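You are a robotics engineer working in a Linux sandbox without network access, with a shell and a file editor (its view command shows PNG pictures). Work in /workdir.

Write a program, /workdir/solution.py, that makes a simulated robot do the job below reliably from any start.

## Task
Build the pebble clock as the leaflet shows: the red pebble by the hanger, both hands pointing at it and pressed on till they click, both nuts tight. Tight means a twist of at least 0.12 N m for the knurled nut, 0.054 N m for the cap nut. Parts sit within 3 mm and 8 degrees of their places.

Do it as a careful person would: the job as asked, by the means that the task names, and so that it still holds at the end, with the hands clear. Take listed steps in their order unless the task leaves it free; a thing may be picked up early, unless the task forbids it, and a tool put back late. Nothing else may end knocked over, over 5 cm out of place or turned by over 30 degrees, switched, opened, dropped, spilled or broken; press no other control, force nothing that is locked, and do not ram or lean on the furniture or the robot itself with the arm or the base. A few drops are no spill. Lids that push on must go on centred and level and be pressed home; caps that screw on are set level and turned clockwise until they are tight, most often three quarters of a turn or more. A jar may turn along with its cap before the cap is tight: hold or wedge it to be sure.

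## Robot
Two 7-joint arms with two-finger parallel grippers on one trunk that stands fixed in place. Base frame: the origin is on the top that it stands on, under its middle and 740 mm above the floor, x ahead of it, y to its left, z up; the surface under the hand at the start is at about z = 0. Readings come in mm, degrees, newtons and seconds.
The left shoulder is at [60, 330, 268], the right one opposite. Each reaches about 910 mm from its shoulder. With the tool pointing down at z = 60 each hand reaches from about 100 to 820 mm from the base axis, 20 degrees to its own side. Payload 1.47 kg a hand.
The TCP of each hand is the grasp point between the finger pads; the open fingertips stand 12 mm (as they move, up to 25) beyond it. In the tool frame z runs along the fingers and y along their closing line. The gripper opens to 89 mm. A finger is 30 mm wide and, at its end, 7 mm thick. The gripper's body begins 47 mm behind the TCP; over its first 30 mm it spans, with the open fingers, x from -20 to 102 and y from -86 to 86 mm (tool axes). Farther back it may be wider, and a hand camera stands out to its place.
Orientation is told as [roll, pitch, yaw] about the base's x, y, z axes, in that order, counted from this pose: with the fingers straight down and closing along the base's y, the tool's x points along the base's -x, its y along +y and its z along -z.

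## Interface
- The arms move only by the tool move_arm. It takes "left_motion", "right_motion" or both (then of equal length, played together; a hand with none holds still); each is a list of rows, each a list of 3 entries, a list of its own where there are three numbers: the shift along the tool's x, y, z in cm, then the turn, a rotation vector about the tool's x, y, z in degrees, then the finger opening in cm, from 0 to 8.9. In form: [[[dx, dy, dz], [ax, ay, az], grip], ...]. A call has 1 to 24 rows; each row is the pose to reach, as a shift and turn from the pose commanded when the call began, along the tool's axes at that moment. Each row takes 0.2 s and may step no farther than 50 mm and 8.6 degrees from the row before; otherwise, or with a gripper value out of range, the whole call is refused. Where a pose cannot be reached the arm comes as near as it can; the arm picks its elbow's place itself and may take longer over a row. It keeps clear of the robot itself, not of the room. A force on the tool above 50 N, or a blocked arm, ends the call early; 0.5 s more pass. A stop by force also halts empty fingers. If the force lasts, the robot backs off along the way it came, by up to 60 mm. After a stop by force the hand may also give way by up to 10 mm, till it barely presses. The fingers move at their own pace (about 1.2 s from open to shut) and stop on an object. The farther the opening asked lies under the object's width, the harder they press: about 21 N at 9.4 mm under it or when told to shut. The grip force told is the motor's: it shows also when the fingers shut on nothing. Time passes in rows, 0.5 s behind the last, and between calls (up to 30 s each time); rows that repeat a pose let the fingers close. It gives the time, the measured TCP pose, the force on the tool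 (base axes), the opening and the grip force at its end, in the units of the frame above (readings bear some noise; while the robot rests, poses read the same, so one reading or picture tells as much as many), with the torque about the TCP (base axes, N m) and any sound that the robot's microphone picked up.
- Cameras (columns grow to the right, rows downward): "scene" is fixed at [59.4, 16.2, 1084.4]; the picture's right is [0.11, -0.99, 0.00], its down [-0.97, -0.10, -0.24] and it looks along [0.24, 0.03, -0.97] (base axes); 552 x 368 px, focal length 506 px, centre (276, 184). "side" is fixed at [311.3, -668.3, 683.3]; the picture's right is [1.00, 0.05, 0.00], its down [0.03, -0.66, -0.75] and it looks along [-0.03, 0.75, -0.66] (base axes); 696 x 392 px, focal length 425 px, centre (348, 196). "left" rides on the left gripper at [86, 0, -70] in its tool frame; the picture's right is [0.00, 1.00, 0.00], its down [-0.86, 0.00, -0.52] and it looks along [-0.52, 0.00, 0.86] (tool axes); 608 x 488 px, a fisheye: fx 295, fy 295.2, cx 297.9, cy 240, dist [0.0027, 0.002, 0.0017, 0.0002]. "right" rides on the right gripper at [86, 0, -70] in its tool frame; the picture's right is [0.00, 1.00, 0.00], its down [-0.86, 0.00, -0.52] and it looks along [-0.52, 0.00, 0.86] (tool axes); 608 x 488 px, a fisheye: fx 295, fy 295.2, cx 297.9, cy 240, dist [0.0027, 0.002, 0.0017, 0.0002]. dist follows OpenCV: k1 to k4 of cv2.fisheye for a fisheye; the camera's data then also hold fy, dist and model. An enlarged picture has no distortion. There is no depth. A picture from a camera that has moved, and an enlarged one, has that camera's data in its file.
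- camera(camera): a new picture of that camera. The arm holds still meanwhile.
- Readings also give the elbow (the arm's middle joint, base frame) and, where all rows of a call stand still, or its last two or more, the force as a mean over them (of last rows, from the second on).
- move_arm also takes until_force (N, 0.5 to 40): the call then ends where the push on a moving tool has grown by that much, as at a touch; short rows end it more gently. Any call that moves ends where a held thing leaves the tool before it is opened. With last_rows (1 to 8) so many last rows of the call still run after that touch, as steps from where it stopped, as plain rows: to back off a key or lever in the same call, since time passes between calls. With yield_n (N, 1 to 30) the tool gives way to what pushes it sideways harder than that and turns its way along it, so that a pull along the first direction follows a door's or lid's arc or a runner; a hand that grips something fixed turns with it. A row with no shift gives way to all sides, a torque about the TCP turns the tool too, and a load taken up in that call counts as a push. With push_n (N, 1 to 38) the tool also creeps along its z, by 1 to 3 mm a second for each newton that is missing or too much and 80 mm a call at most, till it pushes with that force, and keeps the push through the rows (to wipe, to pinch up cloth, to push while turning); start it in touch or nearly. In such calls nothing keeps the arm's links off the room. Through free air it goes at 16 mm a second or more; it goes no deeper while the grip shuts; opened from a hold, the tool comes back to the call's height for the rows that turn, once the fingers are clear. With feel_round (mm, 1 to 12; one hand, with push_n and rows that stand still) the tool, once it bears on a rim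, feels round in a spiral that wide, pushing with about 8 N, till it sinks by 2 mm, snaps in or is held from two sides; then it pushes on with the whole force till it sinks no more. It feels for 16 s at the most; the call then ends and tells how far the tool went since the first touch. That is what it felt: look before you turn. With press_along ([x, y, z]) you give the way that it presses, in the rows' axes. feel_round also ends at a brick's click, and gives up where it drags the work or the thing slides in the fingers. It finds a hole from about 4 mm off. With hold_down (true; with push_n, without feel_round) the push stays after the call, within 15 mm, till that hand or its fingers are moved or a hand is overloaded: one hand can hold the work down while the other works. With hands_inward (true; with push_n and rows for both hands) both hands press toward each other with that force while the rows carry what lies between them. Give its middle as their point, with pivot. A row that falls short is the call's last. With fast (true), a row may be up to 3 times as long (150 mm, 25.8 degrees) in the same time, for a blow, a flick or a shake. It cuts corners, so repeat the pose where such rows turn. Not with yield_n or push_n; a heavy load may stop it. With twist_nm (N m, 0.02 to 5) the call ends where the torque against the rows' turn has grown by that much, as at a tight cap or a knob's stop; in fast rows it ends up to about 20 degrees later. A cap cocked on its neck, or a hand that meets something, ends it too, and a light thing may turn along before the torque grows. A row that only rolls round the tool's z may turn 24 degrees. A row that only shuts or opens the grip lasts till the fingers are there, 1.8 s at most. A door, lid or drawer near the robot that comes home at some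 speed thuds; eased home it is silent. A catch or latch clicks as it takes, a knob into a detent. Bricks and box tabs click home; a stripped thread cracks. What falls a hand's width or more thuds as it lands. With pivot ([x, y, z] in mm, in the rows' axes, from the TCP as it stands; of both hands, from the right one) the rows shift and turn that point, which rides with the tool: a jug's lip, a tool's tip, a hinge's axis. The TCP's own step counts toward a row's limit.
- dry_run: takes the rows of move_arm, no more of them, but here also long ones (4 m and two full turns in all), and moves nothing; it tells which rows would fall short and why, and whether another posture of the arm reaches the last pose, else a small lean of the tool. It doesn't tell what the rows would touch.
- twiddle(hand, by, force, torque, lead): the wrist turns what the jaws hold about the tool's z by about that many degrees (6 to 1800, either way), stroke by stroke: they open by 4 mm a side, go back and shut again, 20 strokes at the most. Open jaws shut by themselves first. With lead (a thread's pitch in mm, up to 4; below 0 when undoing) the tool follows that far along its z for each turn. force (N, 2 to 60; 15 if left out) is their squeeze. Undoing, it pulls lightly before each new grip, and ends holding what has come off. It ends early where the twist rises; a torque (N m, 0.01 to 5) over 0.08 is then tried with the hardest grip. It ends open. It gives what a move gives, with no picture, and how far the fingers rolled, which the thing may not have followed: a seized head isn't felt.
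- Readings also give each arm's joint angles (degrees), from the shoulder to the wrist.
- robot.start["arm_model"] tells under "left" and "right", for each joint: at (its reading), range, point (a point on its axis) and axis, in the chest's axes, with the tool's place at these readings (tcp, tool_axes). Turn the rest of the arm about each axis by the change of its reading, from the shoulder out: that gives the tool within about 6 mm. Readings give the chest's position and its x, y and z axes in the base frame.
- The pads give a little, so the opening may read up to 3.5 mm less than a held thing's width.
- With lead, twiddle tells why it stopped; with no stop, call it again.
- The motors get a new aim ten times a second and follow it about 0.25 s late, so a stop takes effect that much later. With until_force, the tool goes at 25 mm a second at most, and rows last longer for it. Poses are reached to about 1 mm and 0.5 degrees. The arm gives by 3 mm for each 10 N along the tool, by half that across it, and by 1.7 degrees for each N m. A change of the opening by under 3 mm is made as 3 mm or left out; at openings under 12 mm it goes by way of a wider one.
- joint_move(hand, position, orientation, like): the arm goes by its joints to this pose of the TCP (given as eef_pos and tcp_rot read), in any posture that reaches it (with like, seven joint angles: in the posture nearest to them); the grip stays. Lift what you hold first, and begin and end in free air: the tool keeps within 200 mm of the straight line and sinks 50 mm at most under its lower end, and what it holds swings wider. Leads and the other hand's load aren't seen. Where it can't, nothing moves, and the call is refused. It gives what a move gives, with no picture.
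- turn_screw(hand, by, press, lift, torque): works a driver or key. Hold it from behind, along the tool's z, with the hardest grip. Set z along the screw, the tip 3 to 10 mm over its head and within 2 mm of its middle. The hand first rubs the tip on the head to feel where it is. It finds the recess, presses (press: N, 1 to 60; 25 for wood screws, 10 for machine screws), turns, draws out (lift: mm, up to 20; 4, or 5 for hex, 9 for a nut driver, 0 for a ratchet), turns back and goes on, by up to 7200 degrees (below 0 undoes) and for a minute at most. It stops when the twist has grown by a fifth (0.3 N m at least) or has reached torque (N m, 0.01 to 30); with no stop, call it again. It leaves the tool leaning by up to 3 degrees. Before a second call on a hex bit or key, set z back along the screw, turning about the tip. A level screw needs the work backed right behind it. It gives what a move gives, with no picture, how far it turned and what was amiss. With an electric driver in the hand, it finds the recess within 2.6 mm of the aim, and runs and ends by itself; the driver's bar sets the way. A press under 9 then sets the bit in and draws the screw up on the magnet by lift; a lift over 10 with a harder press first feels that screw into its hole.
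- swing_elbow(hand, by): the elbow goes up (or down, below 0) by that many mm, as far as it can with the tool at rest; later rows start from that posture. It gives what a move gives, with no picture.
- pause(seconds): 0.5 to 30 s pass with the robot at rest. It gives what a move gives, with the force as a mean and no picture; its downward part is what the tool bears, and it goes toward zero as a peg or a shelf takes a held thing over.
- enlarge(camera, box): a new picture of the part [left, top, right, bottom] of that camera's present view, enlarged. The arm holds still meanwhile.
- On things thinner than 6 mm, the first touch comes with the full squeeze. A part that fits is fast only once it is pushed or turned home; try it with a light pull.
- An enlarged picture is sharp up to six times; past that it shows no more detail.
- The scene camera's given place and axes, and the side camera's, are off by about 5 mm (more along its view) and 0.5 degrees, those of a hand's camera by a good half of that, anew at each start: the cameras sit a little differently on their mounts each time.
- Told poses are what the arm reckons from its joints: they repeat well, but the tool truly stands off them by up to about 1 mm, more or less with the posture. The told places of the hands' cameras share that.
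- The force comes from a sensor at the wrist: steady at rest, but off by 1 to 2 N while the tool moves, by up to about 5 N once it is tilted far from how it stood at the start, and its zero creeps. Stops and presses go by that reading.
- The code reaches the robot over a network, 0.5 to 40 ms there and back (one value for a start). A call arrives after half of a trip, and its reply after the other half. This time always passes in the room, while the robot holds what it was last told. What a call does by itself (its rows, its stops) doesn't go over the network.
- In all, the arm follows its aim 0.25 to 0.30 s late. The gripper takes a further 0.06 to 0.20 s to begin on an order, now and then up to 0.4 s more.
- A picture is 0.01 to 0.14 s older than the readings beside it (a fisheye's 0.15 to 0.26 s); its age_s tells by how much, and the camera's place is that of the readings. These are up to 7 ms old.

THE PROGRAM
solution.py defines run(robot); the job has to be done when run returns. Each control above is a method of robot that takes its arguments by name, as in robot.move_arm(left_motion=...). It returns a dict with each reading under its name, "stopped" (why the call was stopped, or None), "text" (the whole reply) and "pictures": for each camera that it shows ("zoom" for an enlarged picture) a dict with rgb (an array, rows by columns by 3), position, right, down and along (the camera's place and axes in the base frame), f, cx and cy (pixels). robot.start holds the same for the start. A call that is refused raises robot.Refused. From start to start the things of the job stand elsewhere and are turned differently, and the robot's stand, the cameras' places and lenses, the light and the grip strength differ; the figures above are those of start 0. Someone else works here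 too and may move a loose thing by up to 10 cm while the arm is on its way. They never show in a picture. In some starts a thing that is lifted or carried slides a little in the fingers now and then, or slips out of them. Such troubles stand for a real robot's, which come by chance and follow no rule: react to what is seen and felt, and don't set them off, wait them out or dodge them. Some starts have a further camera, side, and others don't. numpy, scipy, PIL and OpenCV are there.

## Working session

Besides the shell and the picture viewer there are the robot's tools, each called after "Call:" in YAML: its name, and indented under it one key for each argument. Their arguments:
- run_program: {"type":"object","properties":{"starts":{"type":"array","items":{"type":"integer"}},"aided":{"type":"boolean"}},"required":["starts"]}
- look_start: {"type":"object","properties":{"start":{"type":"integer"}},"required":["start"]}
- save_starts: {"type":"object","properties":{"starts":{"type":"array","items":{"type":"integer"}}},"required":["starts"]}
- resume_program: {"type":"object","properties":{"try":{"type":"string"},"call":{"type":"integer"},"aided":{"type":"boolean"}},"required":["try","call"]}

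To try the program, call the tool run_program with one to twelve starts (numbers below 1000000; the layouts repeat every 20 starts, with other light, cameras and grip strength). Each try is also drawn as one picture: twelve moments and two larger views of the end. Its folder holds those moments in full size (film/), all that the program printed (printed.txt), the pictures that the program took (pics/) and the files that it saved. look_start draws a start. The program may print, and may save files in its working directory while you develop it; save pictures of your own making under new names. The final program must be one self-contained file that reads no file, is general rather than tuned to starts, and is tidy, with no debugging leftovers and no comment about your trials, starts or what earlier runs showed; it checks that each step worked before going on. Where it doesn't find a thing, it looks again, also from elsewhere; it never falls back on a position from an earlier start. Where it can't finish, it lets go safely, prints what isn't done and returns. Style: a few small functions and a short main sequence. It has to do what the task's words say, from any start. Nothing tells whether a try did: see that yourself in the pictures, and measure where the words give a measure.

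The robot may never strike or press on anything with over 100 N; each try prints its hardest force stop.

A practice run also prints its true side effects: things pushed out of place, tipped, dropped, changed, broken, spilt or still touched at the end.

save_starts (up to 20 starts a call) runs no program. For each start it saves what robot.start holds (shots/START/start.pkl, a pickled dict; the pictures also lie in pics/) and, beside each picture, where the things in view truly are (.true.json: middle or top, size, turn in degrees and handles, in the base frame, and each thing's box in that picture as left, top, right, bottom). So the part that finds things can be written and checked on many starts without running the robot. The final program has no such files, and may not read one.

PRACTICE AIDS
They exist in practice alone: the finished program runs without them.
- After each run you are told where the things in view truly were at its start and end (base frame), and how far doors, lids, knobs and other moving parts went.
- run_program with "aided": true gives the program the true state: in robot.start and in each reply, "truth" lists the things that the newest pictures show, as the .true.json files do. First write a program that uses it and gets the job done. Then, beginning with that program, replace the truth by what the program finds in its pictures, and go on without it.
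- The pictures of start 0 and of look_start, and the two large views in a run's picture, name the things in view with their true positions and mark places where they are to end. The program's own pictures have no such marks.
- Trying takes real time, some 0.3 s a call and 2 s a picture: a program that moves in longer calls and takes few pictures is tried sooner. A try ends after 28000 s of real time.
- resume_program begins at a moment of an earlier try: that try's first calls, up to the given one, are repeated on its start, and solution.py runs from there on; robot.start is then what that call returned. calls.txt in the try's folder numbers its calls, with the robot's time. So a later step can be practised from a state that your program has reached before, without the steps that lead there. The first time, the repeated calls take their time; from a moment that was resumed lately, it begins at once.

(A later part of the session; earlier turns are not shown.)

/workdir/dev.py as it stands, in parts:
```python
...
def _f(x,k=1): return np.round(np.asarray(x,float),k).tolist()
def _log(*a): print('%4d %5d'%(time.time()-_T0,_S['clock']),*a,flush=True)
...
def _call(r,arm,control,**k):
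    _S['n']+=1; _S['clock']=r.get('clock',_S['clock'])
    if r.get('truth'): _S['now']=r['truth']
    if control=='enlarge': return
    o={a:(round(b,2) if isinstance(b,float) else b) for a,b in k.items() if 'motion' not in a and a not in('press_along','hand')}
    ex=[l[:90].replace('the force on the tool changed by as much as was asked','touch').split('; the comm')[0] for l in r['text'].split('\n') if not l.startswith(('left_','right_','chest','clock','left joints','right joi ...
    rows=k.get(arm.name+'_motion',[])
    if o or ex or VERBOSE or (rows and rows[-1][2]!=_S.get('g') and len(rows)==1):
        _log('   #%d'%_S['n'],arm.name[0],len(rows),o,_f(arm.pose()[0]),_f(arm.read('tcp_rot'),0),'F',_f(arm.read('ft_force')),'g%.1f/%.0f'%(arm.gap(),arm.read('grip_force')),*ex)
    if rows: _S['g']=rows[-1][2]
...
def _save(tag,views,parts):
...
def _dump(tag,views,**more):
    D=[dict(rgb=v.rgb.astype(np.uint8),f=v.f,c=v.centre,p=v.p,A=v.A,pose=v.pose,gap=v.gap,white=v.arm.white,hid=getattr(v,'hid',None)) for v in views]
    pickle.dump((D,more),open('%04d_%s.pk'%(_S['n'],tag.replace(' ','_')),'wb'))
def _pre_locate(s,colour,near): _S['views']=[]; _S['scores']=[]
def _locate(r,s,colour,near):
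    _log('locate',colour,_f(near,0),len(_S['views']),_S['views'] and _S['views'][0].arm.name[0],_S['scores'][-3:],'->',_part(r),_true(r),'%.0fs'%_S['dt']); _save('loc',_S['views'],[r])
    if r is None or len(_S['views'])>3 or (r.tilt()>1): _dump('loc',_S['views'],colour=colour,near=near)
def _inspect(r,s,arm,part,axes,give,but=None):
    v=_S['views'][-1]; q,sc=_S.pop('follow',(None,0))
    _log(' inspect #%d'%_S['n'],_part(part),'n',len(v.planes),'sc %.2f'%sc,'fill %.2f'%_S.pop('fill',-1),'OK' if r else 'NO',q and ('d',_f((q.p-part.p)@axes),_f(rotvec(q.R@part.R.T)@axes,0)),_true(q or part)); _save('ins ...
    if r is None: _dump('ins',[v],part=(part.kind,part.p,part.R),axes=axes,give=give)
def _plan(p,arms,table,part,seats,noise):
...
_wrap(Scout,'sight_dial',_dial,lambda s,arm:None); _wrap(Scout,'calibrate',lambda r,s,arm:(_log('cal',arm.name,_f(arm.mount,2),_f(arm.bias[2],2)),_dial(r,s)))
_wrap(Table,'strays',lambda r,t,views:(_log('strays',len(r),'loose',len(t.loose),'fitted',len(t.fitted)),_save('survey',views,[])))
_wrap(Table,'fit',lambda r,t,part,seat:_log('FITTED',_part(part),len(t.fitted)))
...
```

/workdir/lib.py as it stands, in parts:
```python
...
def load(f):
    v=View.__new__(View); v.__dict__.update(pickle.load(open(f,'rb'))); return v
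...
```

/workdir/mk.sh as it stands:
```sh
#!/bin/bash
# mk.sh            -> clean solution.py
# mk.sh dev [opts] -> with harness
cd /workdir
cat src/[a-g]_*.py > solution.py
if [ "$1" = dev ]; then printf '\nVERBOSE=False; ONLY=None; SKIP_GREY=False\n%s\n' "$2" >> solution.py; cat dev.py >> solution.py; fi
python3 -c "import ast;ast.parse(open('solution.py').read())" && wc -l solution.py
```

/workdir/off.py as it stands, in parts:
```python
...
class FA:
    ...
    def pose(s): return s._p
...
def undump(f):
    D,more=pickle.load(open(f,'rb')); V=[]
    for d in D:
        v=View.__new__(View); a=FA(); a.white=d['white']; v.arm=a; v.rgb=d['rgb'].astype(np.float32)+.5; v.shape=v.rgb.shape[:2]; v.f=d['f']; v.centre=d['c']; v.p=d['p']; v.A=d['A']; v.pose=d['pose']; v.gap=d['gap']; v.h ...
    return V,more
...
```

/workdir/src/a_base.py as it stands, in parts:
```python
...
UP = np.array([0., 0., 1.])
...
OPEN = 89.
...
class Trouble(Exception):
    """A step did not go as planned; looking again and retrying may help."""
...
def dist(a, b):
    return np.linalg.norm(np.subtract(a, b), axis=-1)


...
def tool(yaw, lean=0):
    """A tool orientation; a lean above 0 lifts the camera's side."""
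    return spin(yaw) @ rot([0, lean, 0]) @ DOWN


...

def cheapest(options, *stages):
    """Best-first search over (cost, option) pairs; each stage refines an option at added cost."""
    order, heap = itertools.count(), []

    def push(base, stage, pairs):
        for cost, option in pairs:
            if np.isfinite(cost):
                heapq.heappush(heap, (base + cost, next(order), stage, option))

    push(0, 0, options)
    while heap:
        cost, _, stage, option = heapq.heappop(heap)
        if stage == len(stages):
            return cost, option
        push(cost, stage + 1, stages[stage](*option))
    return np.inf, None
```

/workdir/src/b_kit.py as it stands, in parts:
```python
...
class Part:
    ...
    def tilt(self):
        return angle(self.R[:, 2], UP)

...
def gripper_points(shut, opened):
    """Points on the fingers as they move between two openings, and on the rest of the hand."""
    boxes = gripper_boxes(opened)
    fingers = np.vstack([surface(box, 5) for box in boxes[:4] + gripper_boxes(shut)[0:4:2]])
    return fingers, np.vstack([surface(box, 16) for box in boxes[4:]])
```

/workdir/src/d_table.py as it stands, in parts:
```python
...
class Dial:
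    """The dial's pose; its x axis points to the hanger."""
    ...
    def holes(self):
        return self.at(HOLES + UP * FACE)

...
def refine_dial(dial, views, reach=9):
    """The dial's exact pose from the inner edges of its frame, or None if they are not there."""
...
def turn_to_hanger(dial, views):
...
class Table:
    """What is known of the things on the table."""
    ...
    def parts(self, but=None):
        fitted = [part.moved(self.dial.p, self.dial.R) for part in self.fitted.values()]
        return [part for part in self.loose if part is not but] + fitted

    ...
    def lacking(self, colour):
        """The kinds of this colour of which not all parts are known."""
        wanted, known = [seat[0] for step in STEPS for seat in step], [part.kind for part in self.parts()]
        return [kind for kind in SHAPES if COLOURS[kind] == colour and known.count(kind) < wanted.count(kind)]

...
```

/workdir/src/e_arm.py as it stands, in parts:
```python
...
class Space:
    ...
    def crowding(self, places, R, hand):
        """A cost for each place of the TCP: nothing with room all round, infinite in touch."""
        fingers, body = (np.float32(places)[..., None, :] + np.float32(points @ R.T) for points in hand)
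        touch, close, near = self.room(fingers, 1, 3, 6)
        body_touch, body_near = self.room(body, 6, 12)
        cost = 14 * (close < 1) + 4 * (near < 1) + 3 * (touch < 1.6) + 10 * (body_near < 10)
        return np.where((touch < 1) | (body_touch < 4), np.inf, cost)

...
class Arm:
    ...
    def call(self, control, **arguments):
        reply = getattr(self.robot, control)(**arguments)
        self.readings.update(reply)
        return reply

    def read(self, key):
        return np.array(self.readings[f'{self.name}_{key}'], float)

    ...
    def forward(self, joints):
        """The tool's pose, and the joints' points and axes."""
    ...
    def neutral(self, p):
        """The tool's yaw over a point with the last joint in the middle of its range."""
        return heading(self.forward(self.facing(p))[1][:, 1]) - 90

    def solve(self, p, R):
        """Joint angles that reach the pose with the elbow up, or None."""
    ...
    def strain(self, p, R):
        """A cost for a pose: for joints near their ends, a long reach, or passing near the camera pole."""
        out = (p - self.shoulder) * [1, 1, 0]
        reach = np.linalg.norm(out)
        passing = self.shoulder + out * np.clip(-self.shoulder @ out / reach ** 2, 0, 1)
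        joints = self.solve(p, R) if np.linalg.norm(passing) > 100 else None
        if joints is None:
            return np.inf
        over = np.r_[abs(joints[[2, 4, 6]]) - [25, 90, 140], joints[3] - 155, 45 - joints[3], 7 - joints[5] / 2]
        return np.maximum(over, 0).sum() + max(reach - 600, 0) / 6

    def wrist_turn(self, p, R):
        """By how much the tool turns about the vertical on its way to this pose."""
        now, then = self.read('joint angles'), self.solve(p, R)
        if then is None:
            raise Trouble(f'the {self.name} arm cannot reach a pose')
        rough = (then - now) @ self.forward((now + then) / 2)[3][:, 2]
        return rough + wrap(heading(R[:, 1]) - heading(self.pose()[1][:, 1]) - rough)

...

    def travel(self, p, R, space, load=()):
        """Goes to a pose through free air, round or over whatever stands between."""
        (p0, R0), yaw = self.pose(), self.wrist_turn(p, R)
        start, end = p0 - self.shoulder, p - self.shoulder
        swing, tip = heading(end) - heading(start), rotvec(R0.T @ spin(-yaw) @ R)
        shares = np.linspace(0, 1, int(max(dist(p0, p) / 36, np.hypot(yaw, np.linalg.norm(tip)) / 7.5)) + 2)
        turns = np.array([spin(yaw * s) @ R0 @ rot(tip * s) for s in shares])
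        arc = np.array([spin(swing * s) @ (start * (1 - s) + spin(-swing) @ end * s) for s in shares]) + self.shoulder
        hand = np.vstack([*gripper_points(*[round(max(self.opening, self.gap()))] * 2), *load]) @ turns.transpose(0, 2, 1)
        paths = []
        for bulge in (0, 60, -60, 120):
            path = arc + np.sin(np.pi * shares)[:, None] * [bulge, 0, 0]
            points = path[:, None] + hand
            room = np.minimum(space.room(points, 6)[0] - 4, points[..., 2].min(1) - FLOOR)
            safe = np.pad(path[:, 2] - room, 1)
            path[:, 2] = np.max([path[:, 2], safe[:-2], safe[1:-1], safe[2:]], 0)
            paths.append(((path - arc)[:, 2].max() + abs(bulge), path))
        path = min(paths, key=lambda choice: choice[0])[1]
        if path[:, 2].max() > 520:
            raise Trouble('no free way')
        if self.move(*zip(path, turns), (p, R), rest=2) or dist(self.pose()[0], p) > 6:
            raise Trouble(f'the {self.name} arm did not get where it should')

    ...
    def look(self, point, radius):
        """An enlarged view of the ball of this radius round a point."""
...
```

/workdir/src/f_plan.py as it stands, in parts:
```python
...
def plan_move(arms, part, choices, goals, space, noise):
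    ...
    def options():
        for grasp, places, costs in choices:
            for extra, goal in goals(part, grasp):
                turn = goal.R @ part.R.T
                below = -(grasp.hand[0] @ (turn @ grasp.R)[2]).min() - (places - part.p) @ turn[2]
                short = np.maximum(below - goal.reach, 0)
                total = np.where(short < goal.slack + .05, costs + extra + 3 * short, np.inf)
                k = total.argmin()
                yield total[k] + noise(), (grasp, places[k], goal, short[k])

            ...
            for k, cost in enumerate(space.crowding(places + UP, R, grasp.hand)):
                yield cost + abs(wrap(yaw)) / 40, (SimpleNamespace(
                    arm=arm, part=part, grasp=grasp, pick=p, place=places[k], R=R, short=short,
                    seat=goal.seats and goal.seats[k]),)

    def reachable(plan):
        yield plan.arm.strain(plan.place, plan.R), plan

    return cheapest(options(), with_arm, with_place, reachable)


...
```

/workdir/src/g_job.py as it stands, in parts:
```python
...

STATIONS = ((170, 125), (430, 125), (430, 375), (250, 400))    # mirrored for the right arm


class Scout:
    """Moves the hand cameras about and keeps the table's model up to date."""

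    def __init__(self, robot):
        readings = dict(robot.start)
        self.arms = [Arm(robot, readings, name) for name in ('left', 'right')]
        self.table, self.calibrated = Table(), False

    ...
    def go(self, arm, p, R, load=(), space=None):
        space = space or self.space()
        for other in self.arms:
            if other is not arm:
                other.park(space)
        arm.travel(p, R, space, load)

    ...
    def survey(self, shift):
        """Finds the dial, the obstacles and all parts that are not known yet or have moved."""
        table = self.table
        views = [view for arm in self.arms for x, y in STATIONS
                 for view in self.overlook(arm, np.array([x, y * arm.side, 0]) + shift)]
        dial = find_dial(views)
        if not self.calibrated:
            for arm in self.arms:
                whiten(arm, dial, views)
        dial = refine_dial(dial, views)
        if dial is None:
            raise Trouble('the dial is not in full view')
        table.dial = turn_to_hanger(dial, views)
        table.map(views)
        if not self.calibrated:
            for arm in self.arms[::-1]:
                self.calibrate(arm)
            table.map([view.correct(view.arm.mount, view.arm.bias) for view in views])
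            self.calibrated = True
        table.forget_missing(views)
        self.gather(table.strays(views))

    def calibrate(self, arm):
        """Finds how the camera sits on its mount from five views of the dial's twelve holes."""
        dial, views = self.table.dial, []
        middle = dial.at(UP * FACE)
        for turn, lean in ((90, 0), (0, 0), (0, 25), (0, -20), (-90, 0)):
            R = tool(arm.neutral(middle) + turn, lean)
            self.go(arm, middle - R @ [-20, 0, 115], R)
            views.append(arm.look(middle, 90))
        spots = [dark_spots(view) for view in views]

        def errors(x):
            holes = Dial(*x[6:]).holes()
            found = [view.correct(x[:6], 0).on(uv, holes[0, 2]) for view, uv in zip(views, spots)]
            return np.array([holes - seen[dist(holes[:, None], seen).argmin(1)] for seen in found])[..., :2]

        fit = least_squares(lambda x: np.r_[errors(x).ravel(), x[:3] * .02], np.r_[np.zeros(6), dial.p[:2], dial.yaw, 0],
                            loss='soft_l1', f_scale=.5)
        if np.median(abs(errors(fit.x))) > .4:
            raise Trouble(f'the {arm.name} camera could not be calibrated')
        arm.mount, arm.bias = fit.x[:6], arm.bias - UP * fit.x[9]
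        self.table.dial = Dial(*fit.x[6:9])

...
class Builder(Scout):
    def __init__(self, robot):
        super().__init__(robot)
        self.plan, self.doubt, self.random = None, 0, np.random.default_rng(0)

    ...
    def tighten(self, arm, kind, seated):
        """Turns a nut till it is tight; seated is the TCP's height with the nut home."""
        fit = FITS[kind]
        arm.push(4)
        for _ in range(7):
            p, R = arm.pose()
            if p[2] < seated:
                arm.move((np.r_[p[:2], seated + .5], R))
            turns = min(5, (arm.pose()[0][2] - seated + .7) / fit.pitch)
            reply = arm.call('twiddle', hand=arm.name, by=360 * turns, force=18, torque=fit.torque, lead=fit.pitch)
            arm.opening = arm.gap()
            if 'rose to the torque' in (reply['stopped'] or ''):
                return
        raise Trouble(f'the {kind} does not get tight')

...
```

```bash
cd /workdir && python3 - <<'E'
import re
def sub(f,a,b,n=1):
    s=open(f).read(); assert s.count(a)>=1,(f,a); open(f,'w').write(s.replace(a,b,n))
G='src/g_job.py'; A='src/e_arm.py'; P='src/f_plan.py'
sub('src/a_base.py','\n\n\n\ndef cheapest(options, *stages):','\n\n\ndef cheapest(options, *stages, limit=np.inf):')
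sub('src/a_base.py','if np.isfinite(cost):','if base + cost < limit:')
sub(G,"""        dial = refine_dial(dial, views)
        if dial is None:
            raise Trouble('the dial is not in full view')
        table.dial = turn_to_hanger(dial, views)
""","""        table.dial = turn_to_hanger(refine_dial(dial, views) or dial, views)
""")
sub(G,"self.table, self.calibrated = Table(), False","self.table, self.calibrated, self.random = Table(), False, np.random.default_rng(0)")
sub(G,"self.plan, self.doubt, self.random = None, 0, np.random.default_rng(0)","self.plan, self.doubt = None, 0")
sub(G,'''from five views of the dial's twelve holes."""
        dial, views = self.table.dial, []
        middle = dial.at(UP * FACE)
        for turn, lean in ((90, 0), (0, 0), (0, 25), (0, -20), (-90, 0)):
            R = tool(arm.neutral(middle) + turn, lean)
            self.go(arm, middle - R @ [-20, 0, 115], R)
            views.append(arm.look(middle, 90))
''','''from unlike views of the dial's twelve holes."""
        dial, space, views = self.table.dial, self.space(), []
        middle = dial.at(UP * FACE)
        for turn, lean, *offset in CALIBRATION:
            for share in (1, .8, .6, .3, 0):
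                R = tool(arm.neutral(middle) + turn * share, lean * share)
                p = middle - R @ np.multiply(offset, [share, share, 1])
                if space.crowding(p - 20 * UP, R, gripper_points(OPEN, OPEN)) + arm.strain(p, R) < 8:
                    self.go(arm, p, R, space=space)
                    views.append(arm.look(middle, 95))
                    break
''')
sub(G,'''# mirrored for the right arm
''','''# mirrored for the right arm

# The tool's turn and lean, and the dial's middle in the tool frame.
CALIBRATION = ((125, 0, 60, -70, 190), (105, 25, -60, 70, 110), (65, -20, 50, 80, 120), (30, 0, -65, -80, 100),
               (0, 20, 60, 0, 200), (-30, -20, -60, 60, 180), (-65, 25, 40, -80, 110), (-105, 0, 65, 80, 110),
               (-125, -15, -60, -60, 170))
''')
# travel
sub(A,"""        shares = np.linspace(0, 1, int(max(dist(p0, p) / 36, np.hypot(yaw, np.linalg.norm(tip)) / 7.5)) + 2)
""","""        shares = np.linspace(0, 1, int(max(dist(p0, p) / 36, np.hypot(yaw, np.linalg.norm(tip)) / 7.5)) + 3)
""")
sub(A,"""        for bulge in (0, 60, -60, 120):
            path = arc + np.sin(np.pi * shares)[:, None] * [bulge, 0, 0]
""","""        for bulge in (0, 50, -50, 100, -100, 160):
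            path = arc + (1 - (2 * shares[:, None] - 1) ** 6) * [bulge, 0, 0]
""")
sub(A,"(p, R), rest=2) or dist(self.pose()[0], p) > 6:","(p, R), rest=3) or dist(self.pose()[0], p) > 6:")
sub(A,"return np.maximum(over, 0).sum() + max(reach - 600, 0) / 6","return np.maximum(np.r_[over, (reach - 520) / 8, (170 - np.hypot(*p[:2])) / 4], 0).sum()")
sub(A,'''        (p0, R0), yaw = self.pose(), self.wrist_turn(p, R)
''','''        self.raise_elbow()
        (p0, R0), yaw = self.pose(), self.wrist_turn(p, R)
''')
sub(A,'''    def travel(self''','''    def raise_elbow(self):
        easy = self.solve(*self.pose())
        if easy is not None and dist(self.forward(easy)[2][3], self.read('elbow')) > 70:
            self.call('swing_elbow', hand=self.name, by=150)

    def travel(self''')
sub(G,"turns = min(5, (arm.pose()[0][2] - seated + .7) / fit.pitch)","turns = np.clip((arm.pose()[0][2] - seated + .7) / fit.pitch, .5, 5)")
sub(P,"""                below = -(grasp""","""                if (turn @ grasp.R)[2, 2] > -.5:
                    continue
                below = -(grasp""")
sub(P,"return cheapest(options(), with_arm, with_place, reachable)","return cheapest(options(), with_arm, with_place, reachable, limit=250)")
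s=open('dev.py').read()
s=s.replace("    if r is None or len(_S['views'])>3 or (r.tilt()>1): _dump('loc',_S['views'],colour=colour,near=near)","    if DUMP or r is None or len(_S['views'])>3 or (r.tilt()>1): _dump('loc',_S['views'],colour=colour,near=near,truth=_S.get('now'),table=_tab(s.table),kinds=_S['kinds'])")
s=s.replace("def _pre_locate(s,colour,near): _S['views']=[]; _S['scores']=[]","def _tab(t): return dict(dial=(*t.dial.p[:2],t.dial.yaw,t.dial.p[2]),blocks=t.blocks,posts=t.posts,parts=[(q.kind,q.p,q.R) for q in t.parts()])\ndef _pre_locate(s,colour,near): _S['views']=[]; _S['scores']=[]; _S['kinds']=s.table.lacking(colour)")
s=s.replace("    if r is None: _dump('ins',[v],part=(part.kind,part.p,part.R),axes=axes,give=give)","    if r is None or DUMP: _dump('ins',[v],part=(part.kind,part.p,part.R),axes=axes,give=give,truth=_S.get('now'),table=_tab(s.table))")
s=s.replace("    if control=='enlarge': return\n","    if control=='enlarge': return\n    if abs(arm.read('joint angles')[2])>45 or control in('swing_elbow','joint_move'): _log('   q #%d'%_S['n'],control,arm.name[0],_f(arm.read('joint angles'),0),_f(arm.pose()[0],0))\n")
s=s.replace("rgb=v.rgb.astype(np.uint8),f","rgb=cv2.imencode('.png',v.rgb.round().astype(np.uint8))[1],f")
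s=s.replace("_save('survey',views,[])))","_save('survey',views,[]),DUMP and _dump('survey',views,table=_tab(t),walls=cv2.imencode('.png',(t.wall_heights/2).astype(np.uint8))[1])))")
open('dev.py','w').write(s)
s=open('off.py').read()
s=s.replace("v.rgb=d['rgb'].astype(np.float32)+.5;","v.rgb=(d['rgb'] if d['rgb'].ndim==3 else cv2.imdecode(d['rgb'],1)).astype(np.float32);")
s+='''
def untab(d):
    t=Table(); t.dial=Dial(*d['dial']); t.blocks=d['blocks']; t.posts=d['posts']; t.loose=[Part(*x) for x in d['parts']]; return t
'''
open('off.py','w').write(s)
E
sed -i 's/SKIP_GREY=False/SKIP_GREY=False; DUMP=False/' mk.sh; ./mk.sh dev "ONLY=lambda s:False; DUMP=True"; python3 - <<'E'
import pickle
s=pickle.load(open('/workdir/shots/0/start.pkl','rb')); print(s['arm_model']['left']['range'])
E
df -h /workdir | tail -1; du -sh runs
```

```text
1435 solution.py
[[-175.0, 175.0], [-116.0, 118.0], [-175.0, 175.0], [-3.0, 181.0], [-175.0, 175.0], [-95.0, 178.0], [-175.0, 175.0]]
/dev/vda        252G  2.8G   79G   4% /
1.3G	runs
```

Call:
run_program:
  starts: [12,0,2,7]
  aided: true

```text
start 12: the program ran to its end; ended at 388 s after 203 calls; force stops 0; side effects: none; picture: runs/023_start12/film.png
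truly, at the start (base frame, mm): clock dial middle [307.0, 40.0, 33.0], turned -89.0 degrees; pegged pebble middle [349.0, -200.0, 24.0], turned -152.0 degrees; pegged pebble middle [264.0, 366.0, 23.0], turned 85.0 degrees; pegged pebble middle [264.0, 310.0, 23.0], turned -155.0 degrees; pegged pebble middle [349.0, -260.0, 24.0], turned 14.0 degrees; pegged pebble middle [264.0, 254.0, 23.0], turned 43.0 degrees; pegged pebble middle [320.0, 366.0, 23.0], turned -129.0 degrees; pegged pebble middle [398.0, -147.0, 22.0], turned -104.0 degrees; pegged pebble middle [320.0, 310.0, 23.0], turned -136.0 degrees; pegged pebble middle [320.0, 254.0, 23.0], turned 129.0 degrees; pegged pebble middle [454.0, -225.0, 14.0], turned -64.0 degrees; pegged pebble middle [376.0, 366.0, 23.0], turned 177.0 degrees; pegged pebble middle [376.0, 310.0, 23.0], turned -177.0 degrees; knurled nut middle [290.0, -208.0, 18.0], turned 90.0 degrees; hour hand middle [237.0, -116.0, 5.0], turned 69.0 degrees; minute hand middle [341.0, -368.0, 5.0], turned 157.0 degrees
truly, at the end (base frame, mm): clock dial middle [307.0, 40.0, 33.0], turned -89.0 degrees; pegged pebble middle [349.0, -200.0, 24.0], turned -152.0 degrees; pegged pebble middle [264.0, 366.0, 23.0], turned 85.0 degrees; pegged pebble middle [264.0, 310.0, 23.0], turned -155.0 degrees; pegged pebble middle [349.0, -260.0, 24.0], turned 14.0 degrees; pegged pebble middle [264.0, 254.0, 23.0], turned 43.0 degrees; pegged pebble middle [320.0, 366.0, 23.0], turned -129.0 degrees; pegged pebble middle [398.0, -147.0, 22.0], turned -104.0 degrees; pegged pebble middle [320.0, 310.0, 23.0], turned -136.0 degrees; pegged pebble middle [320.0, 254.0, 23.0], turned 129.0 degrees; pegged pebble middle [454.0, -225.0, 14.0],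 turned -64.0 degrees; pegged pebble middle [376.0, 366.0, 23.0], turned 177.0 degrees; pegged pebble middle [376.0, 310.0, 23.0], turned -177.0 degrees; knurled nut middle [290.0, -208.0, 18.0], turned 90.0 degrees; hour hand middle [237.0, -116.0, 5.0], turned 69.0 degrees; minute hand middle [341.0, -368.0, 5.0], turned 157.0 degrees
Not done: knurled nut, red pebble, grey pebble, grey pebble, black pebble, grey pebble, grey pebble, black pebble, grey pebble, grey pebble, black peb
 217   388 end

start 0: the program ran to its end; ended at 390 s after 199 calls; force stops 0; side effects: none; picture: runs/023_start0/film.png
truly, at the start (base frame, mm): clock dial middle [315.0, 71.0, 33.0], turned -95.0 degrees; pegged pebble middle [360.0, -212.0, 24.0], turned -168.0 degrees; pegged pebble middle [264.0, 366.0, 23.0], turned 85.0 degrees; pegged pebble middle [264.0, 310.0, 23.0], turned -155.0 degrees; pegged pebble middle [300.0, -285.0, 17.0], turned 76.0 degrees; pegged pebble middle [264.0, 254.0, 23.0], turned 43.0 degrees; pegged pebble middle [320.0, 366.0, 23.0], turned -129.0 degrees; pegged pebble middle [402.0, -136.0, 14.0], turned -154.0 degrees; pegged pebble middle [320.0, 310.0, 23.0], turned -136.0 degrees; pegged pebble middle [320.0, 254.0, 23.0], turned 129.0 degrees; pegged pebble middle [399.0, -284.0, 24.0], turned -113.0 degrees; pegged pebble middle [376.0, 366.0, 23.0], turned 177.0 degrees; pegged pebble middle [376.0, 310.0, 23.0], turned -177.0 degrees; knurled nut middle [300.0, -203.0, 18.0], turned 74.0 degrees; hour hand middle [229.0, -96.0, 5.0], turned -125.0 degrees; minute hand middle [214.0, -297.0, 15.0], turned -55.0 degrees
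truly, at the end (base frame, mm): clock dial middle [315.0, 71.0, 33.0], turned -95.0 degrees; pegged pebble middle [360.0, -212.0, 24.0], turned -168.0 degrees; pegged pebble middle [264.0, 366.0, 23.0], turned 85.0 degrees; pegged pebble middle [264.0, 310.0, 23.0], turned -155.0 degrees; pegged pebble middle [300.0, -285.0, 17.0], turned 76.0 degrees; pegged pebble middle [264.0, 254.0, 23.0], turned 43.0 degrees; pegged pebble middle [320.0, 366.0, 23.0], turned -129.0 degrees; pegged pebble middle [402.0, -136.0, 14.0], turned -154.0 degrees; pegged pebble middle [320.0, 310.0, 23.0], turned -136.0 degrees; pegged pebble middle [320.0, 254.0, 23.0], turned 129.0 degrees; pegged pebble middle [399.0, -284.0, 24.0], turned -113.0 degrees; pegged pebble middle [376.0, 366.0, 23.0], turned 177.0 degrees; pegged pebble middle [376.0, 310.0, 23.0], turned -177.0 degrees; knurled nut middle [300.0, -203.0, 18.0], turned 74.0 degrees; hour hand middle [229.0, -96.0, 5.0], turned -125.0 degrees; minute hand middle [214.0, -297.0, 15.0], turned -55.0 degrees
Not done: knurled nut, red pebble, grey pebble, grey pebble, black pebble, grey pebble, grey pebble, black pebble, grey pebble, grey pebble, black peb
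 219   390 end

start 2: the program ran to its end; ended at 428 s after 212 calls; force stops 0; side effects: none; picture: runs/023_start2/film.png
truly, at the start (base frame, mm): clock dial middle [237.0, 38.0, 33.0], turned -82.0 degrees; pegged pebble middle [300.0, -200.0, 24.0], turned -152.0 degrees; pegged pebble middle [217.0, 367.0, 23.0], turned 85.0 degrees; pegged pebble middle [216.0, 311.0, 23.0], turned -156.0 degrees; pegged pebble middle [300.0, -260.0, 24.0], turned 14.0 degrees; pegged pebble middle [216.0, 255.0, 23.0], turned 42.0 degrees; pegged pebble middle [273.0, 366.0, 23.0], turned -130.0 degrees; pegged pebble middle [321.0, -154.0, 22.0], turned -167.0 degrees; pegged pebble middle [272.0, 310.0, 23.0], turned -137.0 degrees; pegged pebble middle [272.0, 254.0, 23.0], turned 128.0 degrees; pegged pebble middle [430.0, -248.0, 14.0], turned -26.0 degrees; pegged pebble middle [329.0, 366.0, 23.0], turned 176.0 degrees; pegged pebble middle [328.0, 310.0, 23.0], turned -178.0 degrees; knurled nut middle [240.0, -208.0, 18.0], turned 90.0 degrees; hour hand middle [185.0, -123.0, 6.0], turned -2.0 degrees; minute hand middle [184.0, -389.0, 5.0], turned 136.0 degrees
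truly, at the end (base frame, mm): clock dial middle [237.0, 38.0, 33.0], turned -82.0 degrees; pegged pebble middle [300.0, -200.0, 24.0], turned -152.0 degrees; pegged pebble middle [217.0, 367.0, 23.0], turned 85.0 degrees; pegged pebble middle [216.0, 311.0, 23.0], turned -156.0 degrees; pegged pebble middle [300.0, -260.0, 24.0], turned 14.0 degrees; pegged pebble middle [216.0, 255.0, 23.0], turned 42.0 degrees; pegged pebble middle [273.0, 366.0, 23.0], turned -130.0 degrees; pegged pebble middle [321.0, -154.0, 22.0], turned -167.0 degrees; pegged pebble middle [272.0, 310.0, 23.0], turned -137.0 degrees; pegged pebble middle [272.0, 254.0, 23.0], turned 128.0 degrees; pegged pebble middle [430.0, -248.0, 14.0], turned -26.0 degrees; pegged pebble middle [329.0, 366.0, 23.0], turned 176.0 degrees; pegged pebble middle [328.0, 310.0, 23.0], turned -178.0 degrees; knurled nut middle [240.0, -208.0, 18.0], turned 90.0 degrees; hour hand middle [185.0, -123.0, 6.0], turned -2.0 degrees; minute hand middle [184.0, -389.0, 5.0], turned 136.0 degrees
Not done: knurled nut, red pebble, grey pebble, grey pebble, black pebble, grey pebble, grey pebble, black pebble, grey pebble, grey pebble, black peb
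 237   428 end

start 7: the program ran to its end; ended at 403 s after 202 calls; force stops 0; side effects: none; picture: runs/023_start7/film.png
truly, at the start (base frame, mm): clock dial middle [281.0, -6.0, 33.0], turned -10.0 degrees; pegged pebble middle [287.0, -149.0, 11.0], turned 21.0 degrees; pegged pebble middle [214.0, 316.0, 23.0], turned 85.0 degrees; pegged pebble middle [214.0, 260.0, 23.0], turned -155.0 degrees; pegged pebble middle [299.0, -310.0, 24.0], turned 14.0 degrees; pegged pebble middle [214.0, 204.0, 23.0], turned 43.0 degrees; pegged pebble middle [270.0, 316.0, 23.0], turned -129.0 degrees; pegged pebble middle [413.0, -211.0, 14.0], turned 98.0 degrees; pegged pebble middle [270.0, 260.0, 23.0], turned -136.0 degrees; pegged pebble middle [270.0, 204.0, 23.0], turned 129.0 degrees; pegged pebble middle [411.0, -320.0, 14.0], turned -143.0 degrees; pegged pebble middle [326.0, 316.0, 23.0], turned 177.0 degrees; pegged pebble middle [326.0, 260.0, 23.0], turned -177.0 degrees; knurled nut middle [240.0, -258.0, 18.0], turned 90.0 degrees; hour hand middle [169.0, -209.0, 13.0], turned -65.0 degrees; minute hand middle [62.0, -188.0, 5.0], turned -48.0 degrees
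truly, at the end (base frame, mm): clock dial middle [281.0, -6.0, 33.0], turned -10.0 degrees; pegged pebble middle [287.0, -149.0, 11.0], turned 21.0 degrees; pegged pebble middle [214.0, 316.0, 23.0], turned 85.0 degrees; pegged pebble middle [214.0, 260.0, 23.0], turned -155.0 degrees; pegged pebble middle [299.0, -310.0, 24.0], turned 14.0 degrees; pegged pebble middle [214.0, 204.0, 23.0], turned 43.0 degrees; pegged pebble middle [270.0, 316.0, 23.0], turned -129.0 degrees; pegged pebble middle [413.0, -211.0, 14.0], turned 98.0 degrees; pegged pebble middle [270.0, 260.0, 23.0], turned -136.0 degrees; pegged pebble middle [270.0, 204.0, 23.0], turned 129.0 degrees; pegged pebble middle [411.0, -320.0, 14.0], turned -143.0 degrees; pegged pebble middle [326.0, 316.0, 23.0], turned 177.0 degrees; pegged pebble middle [326.0, 260.0, 23.0], turned -177.0 degrees; knurled nut middle [240.0, -258.0, 18.0], turned 90.0 degrees; hour hand middle [169.0, -209.0, 13.0], turned -65.0 degrees; minute hand middle [62.0, -188.0, 5.0], turned -48.0 degrees
Not done: knurled nut, red pebble, grey pebble, grey pebble, black pebble, grey pebble, grey pebble, black pebble, grey pebble, grey pebble, black peb
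 231   403 end
```

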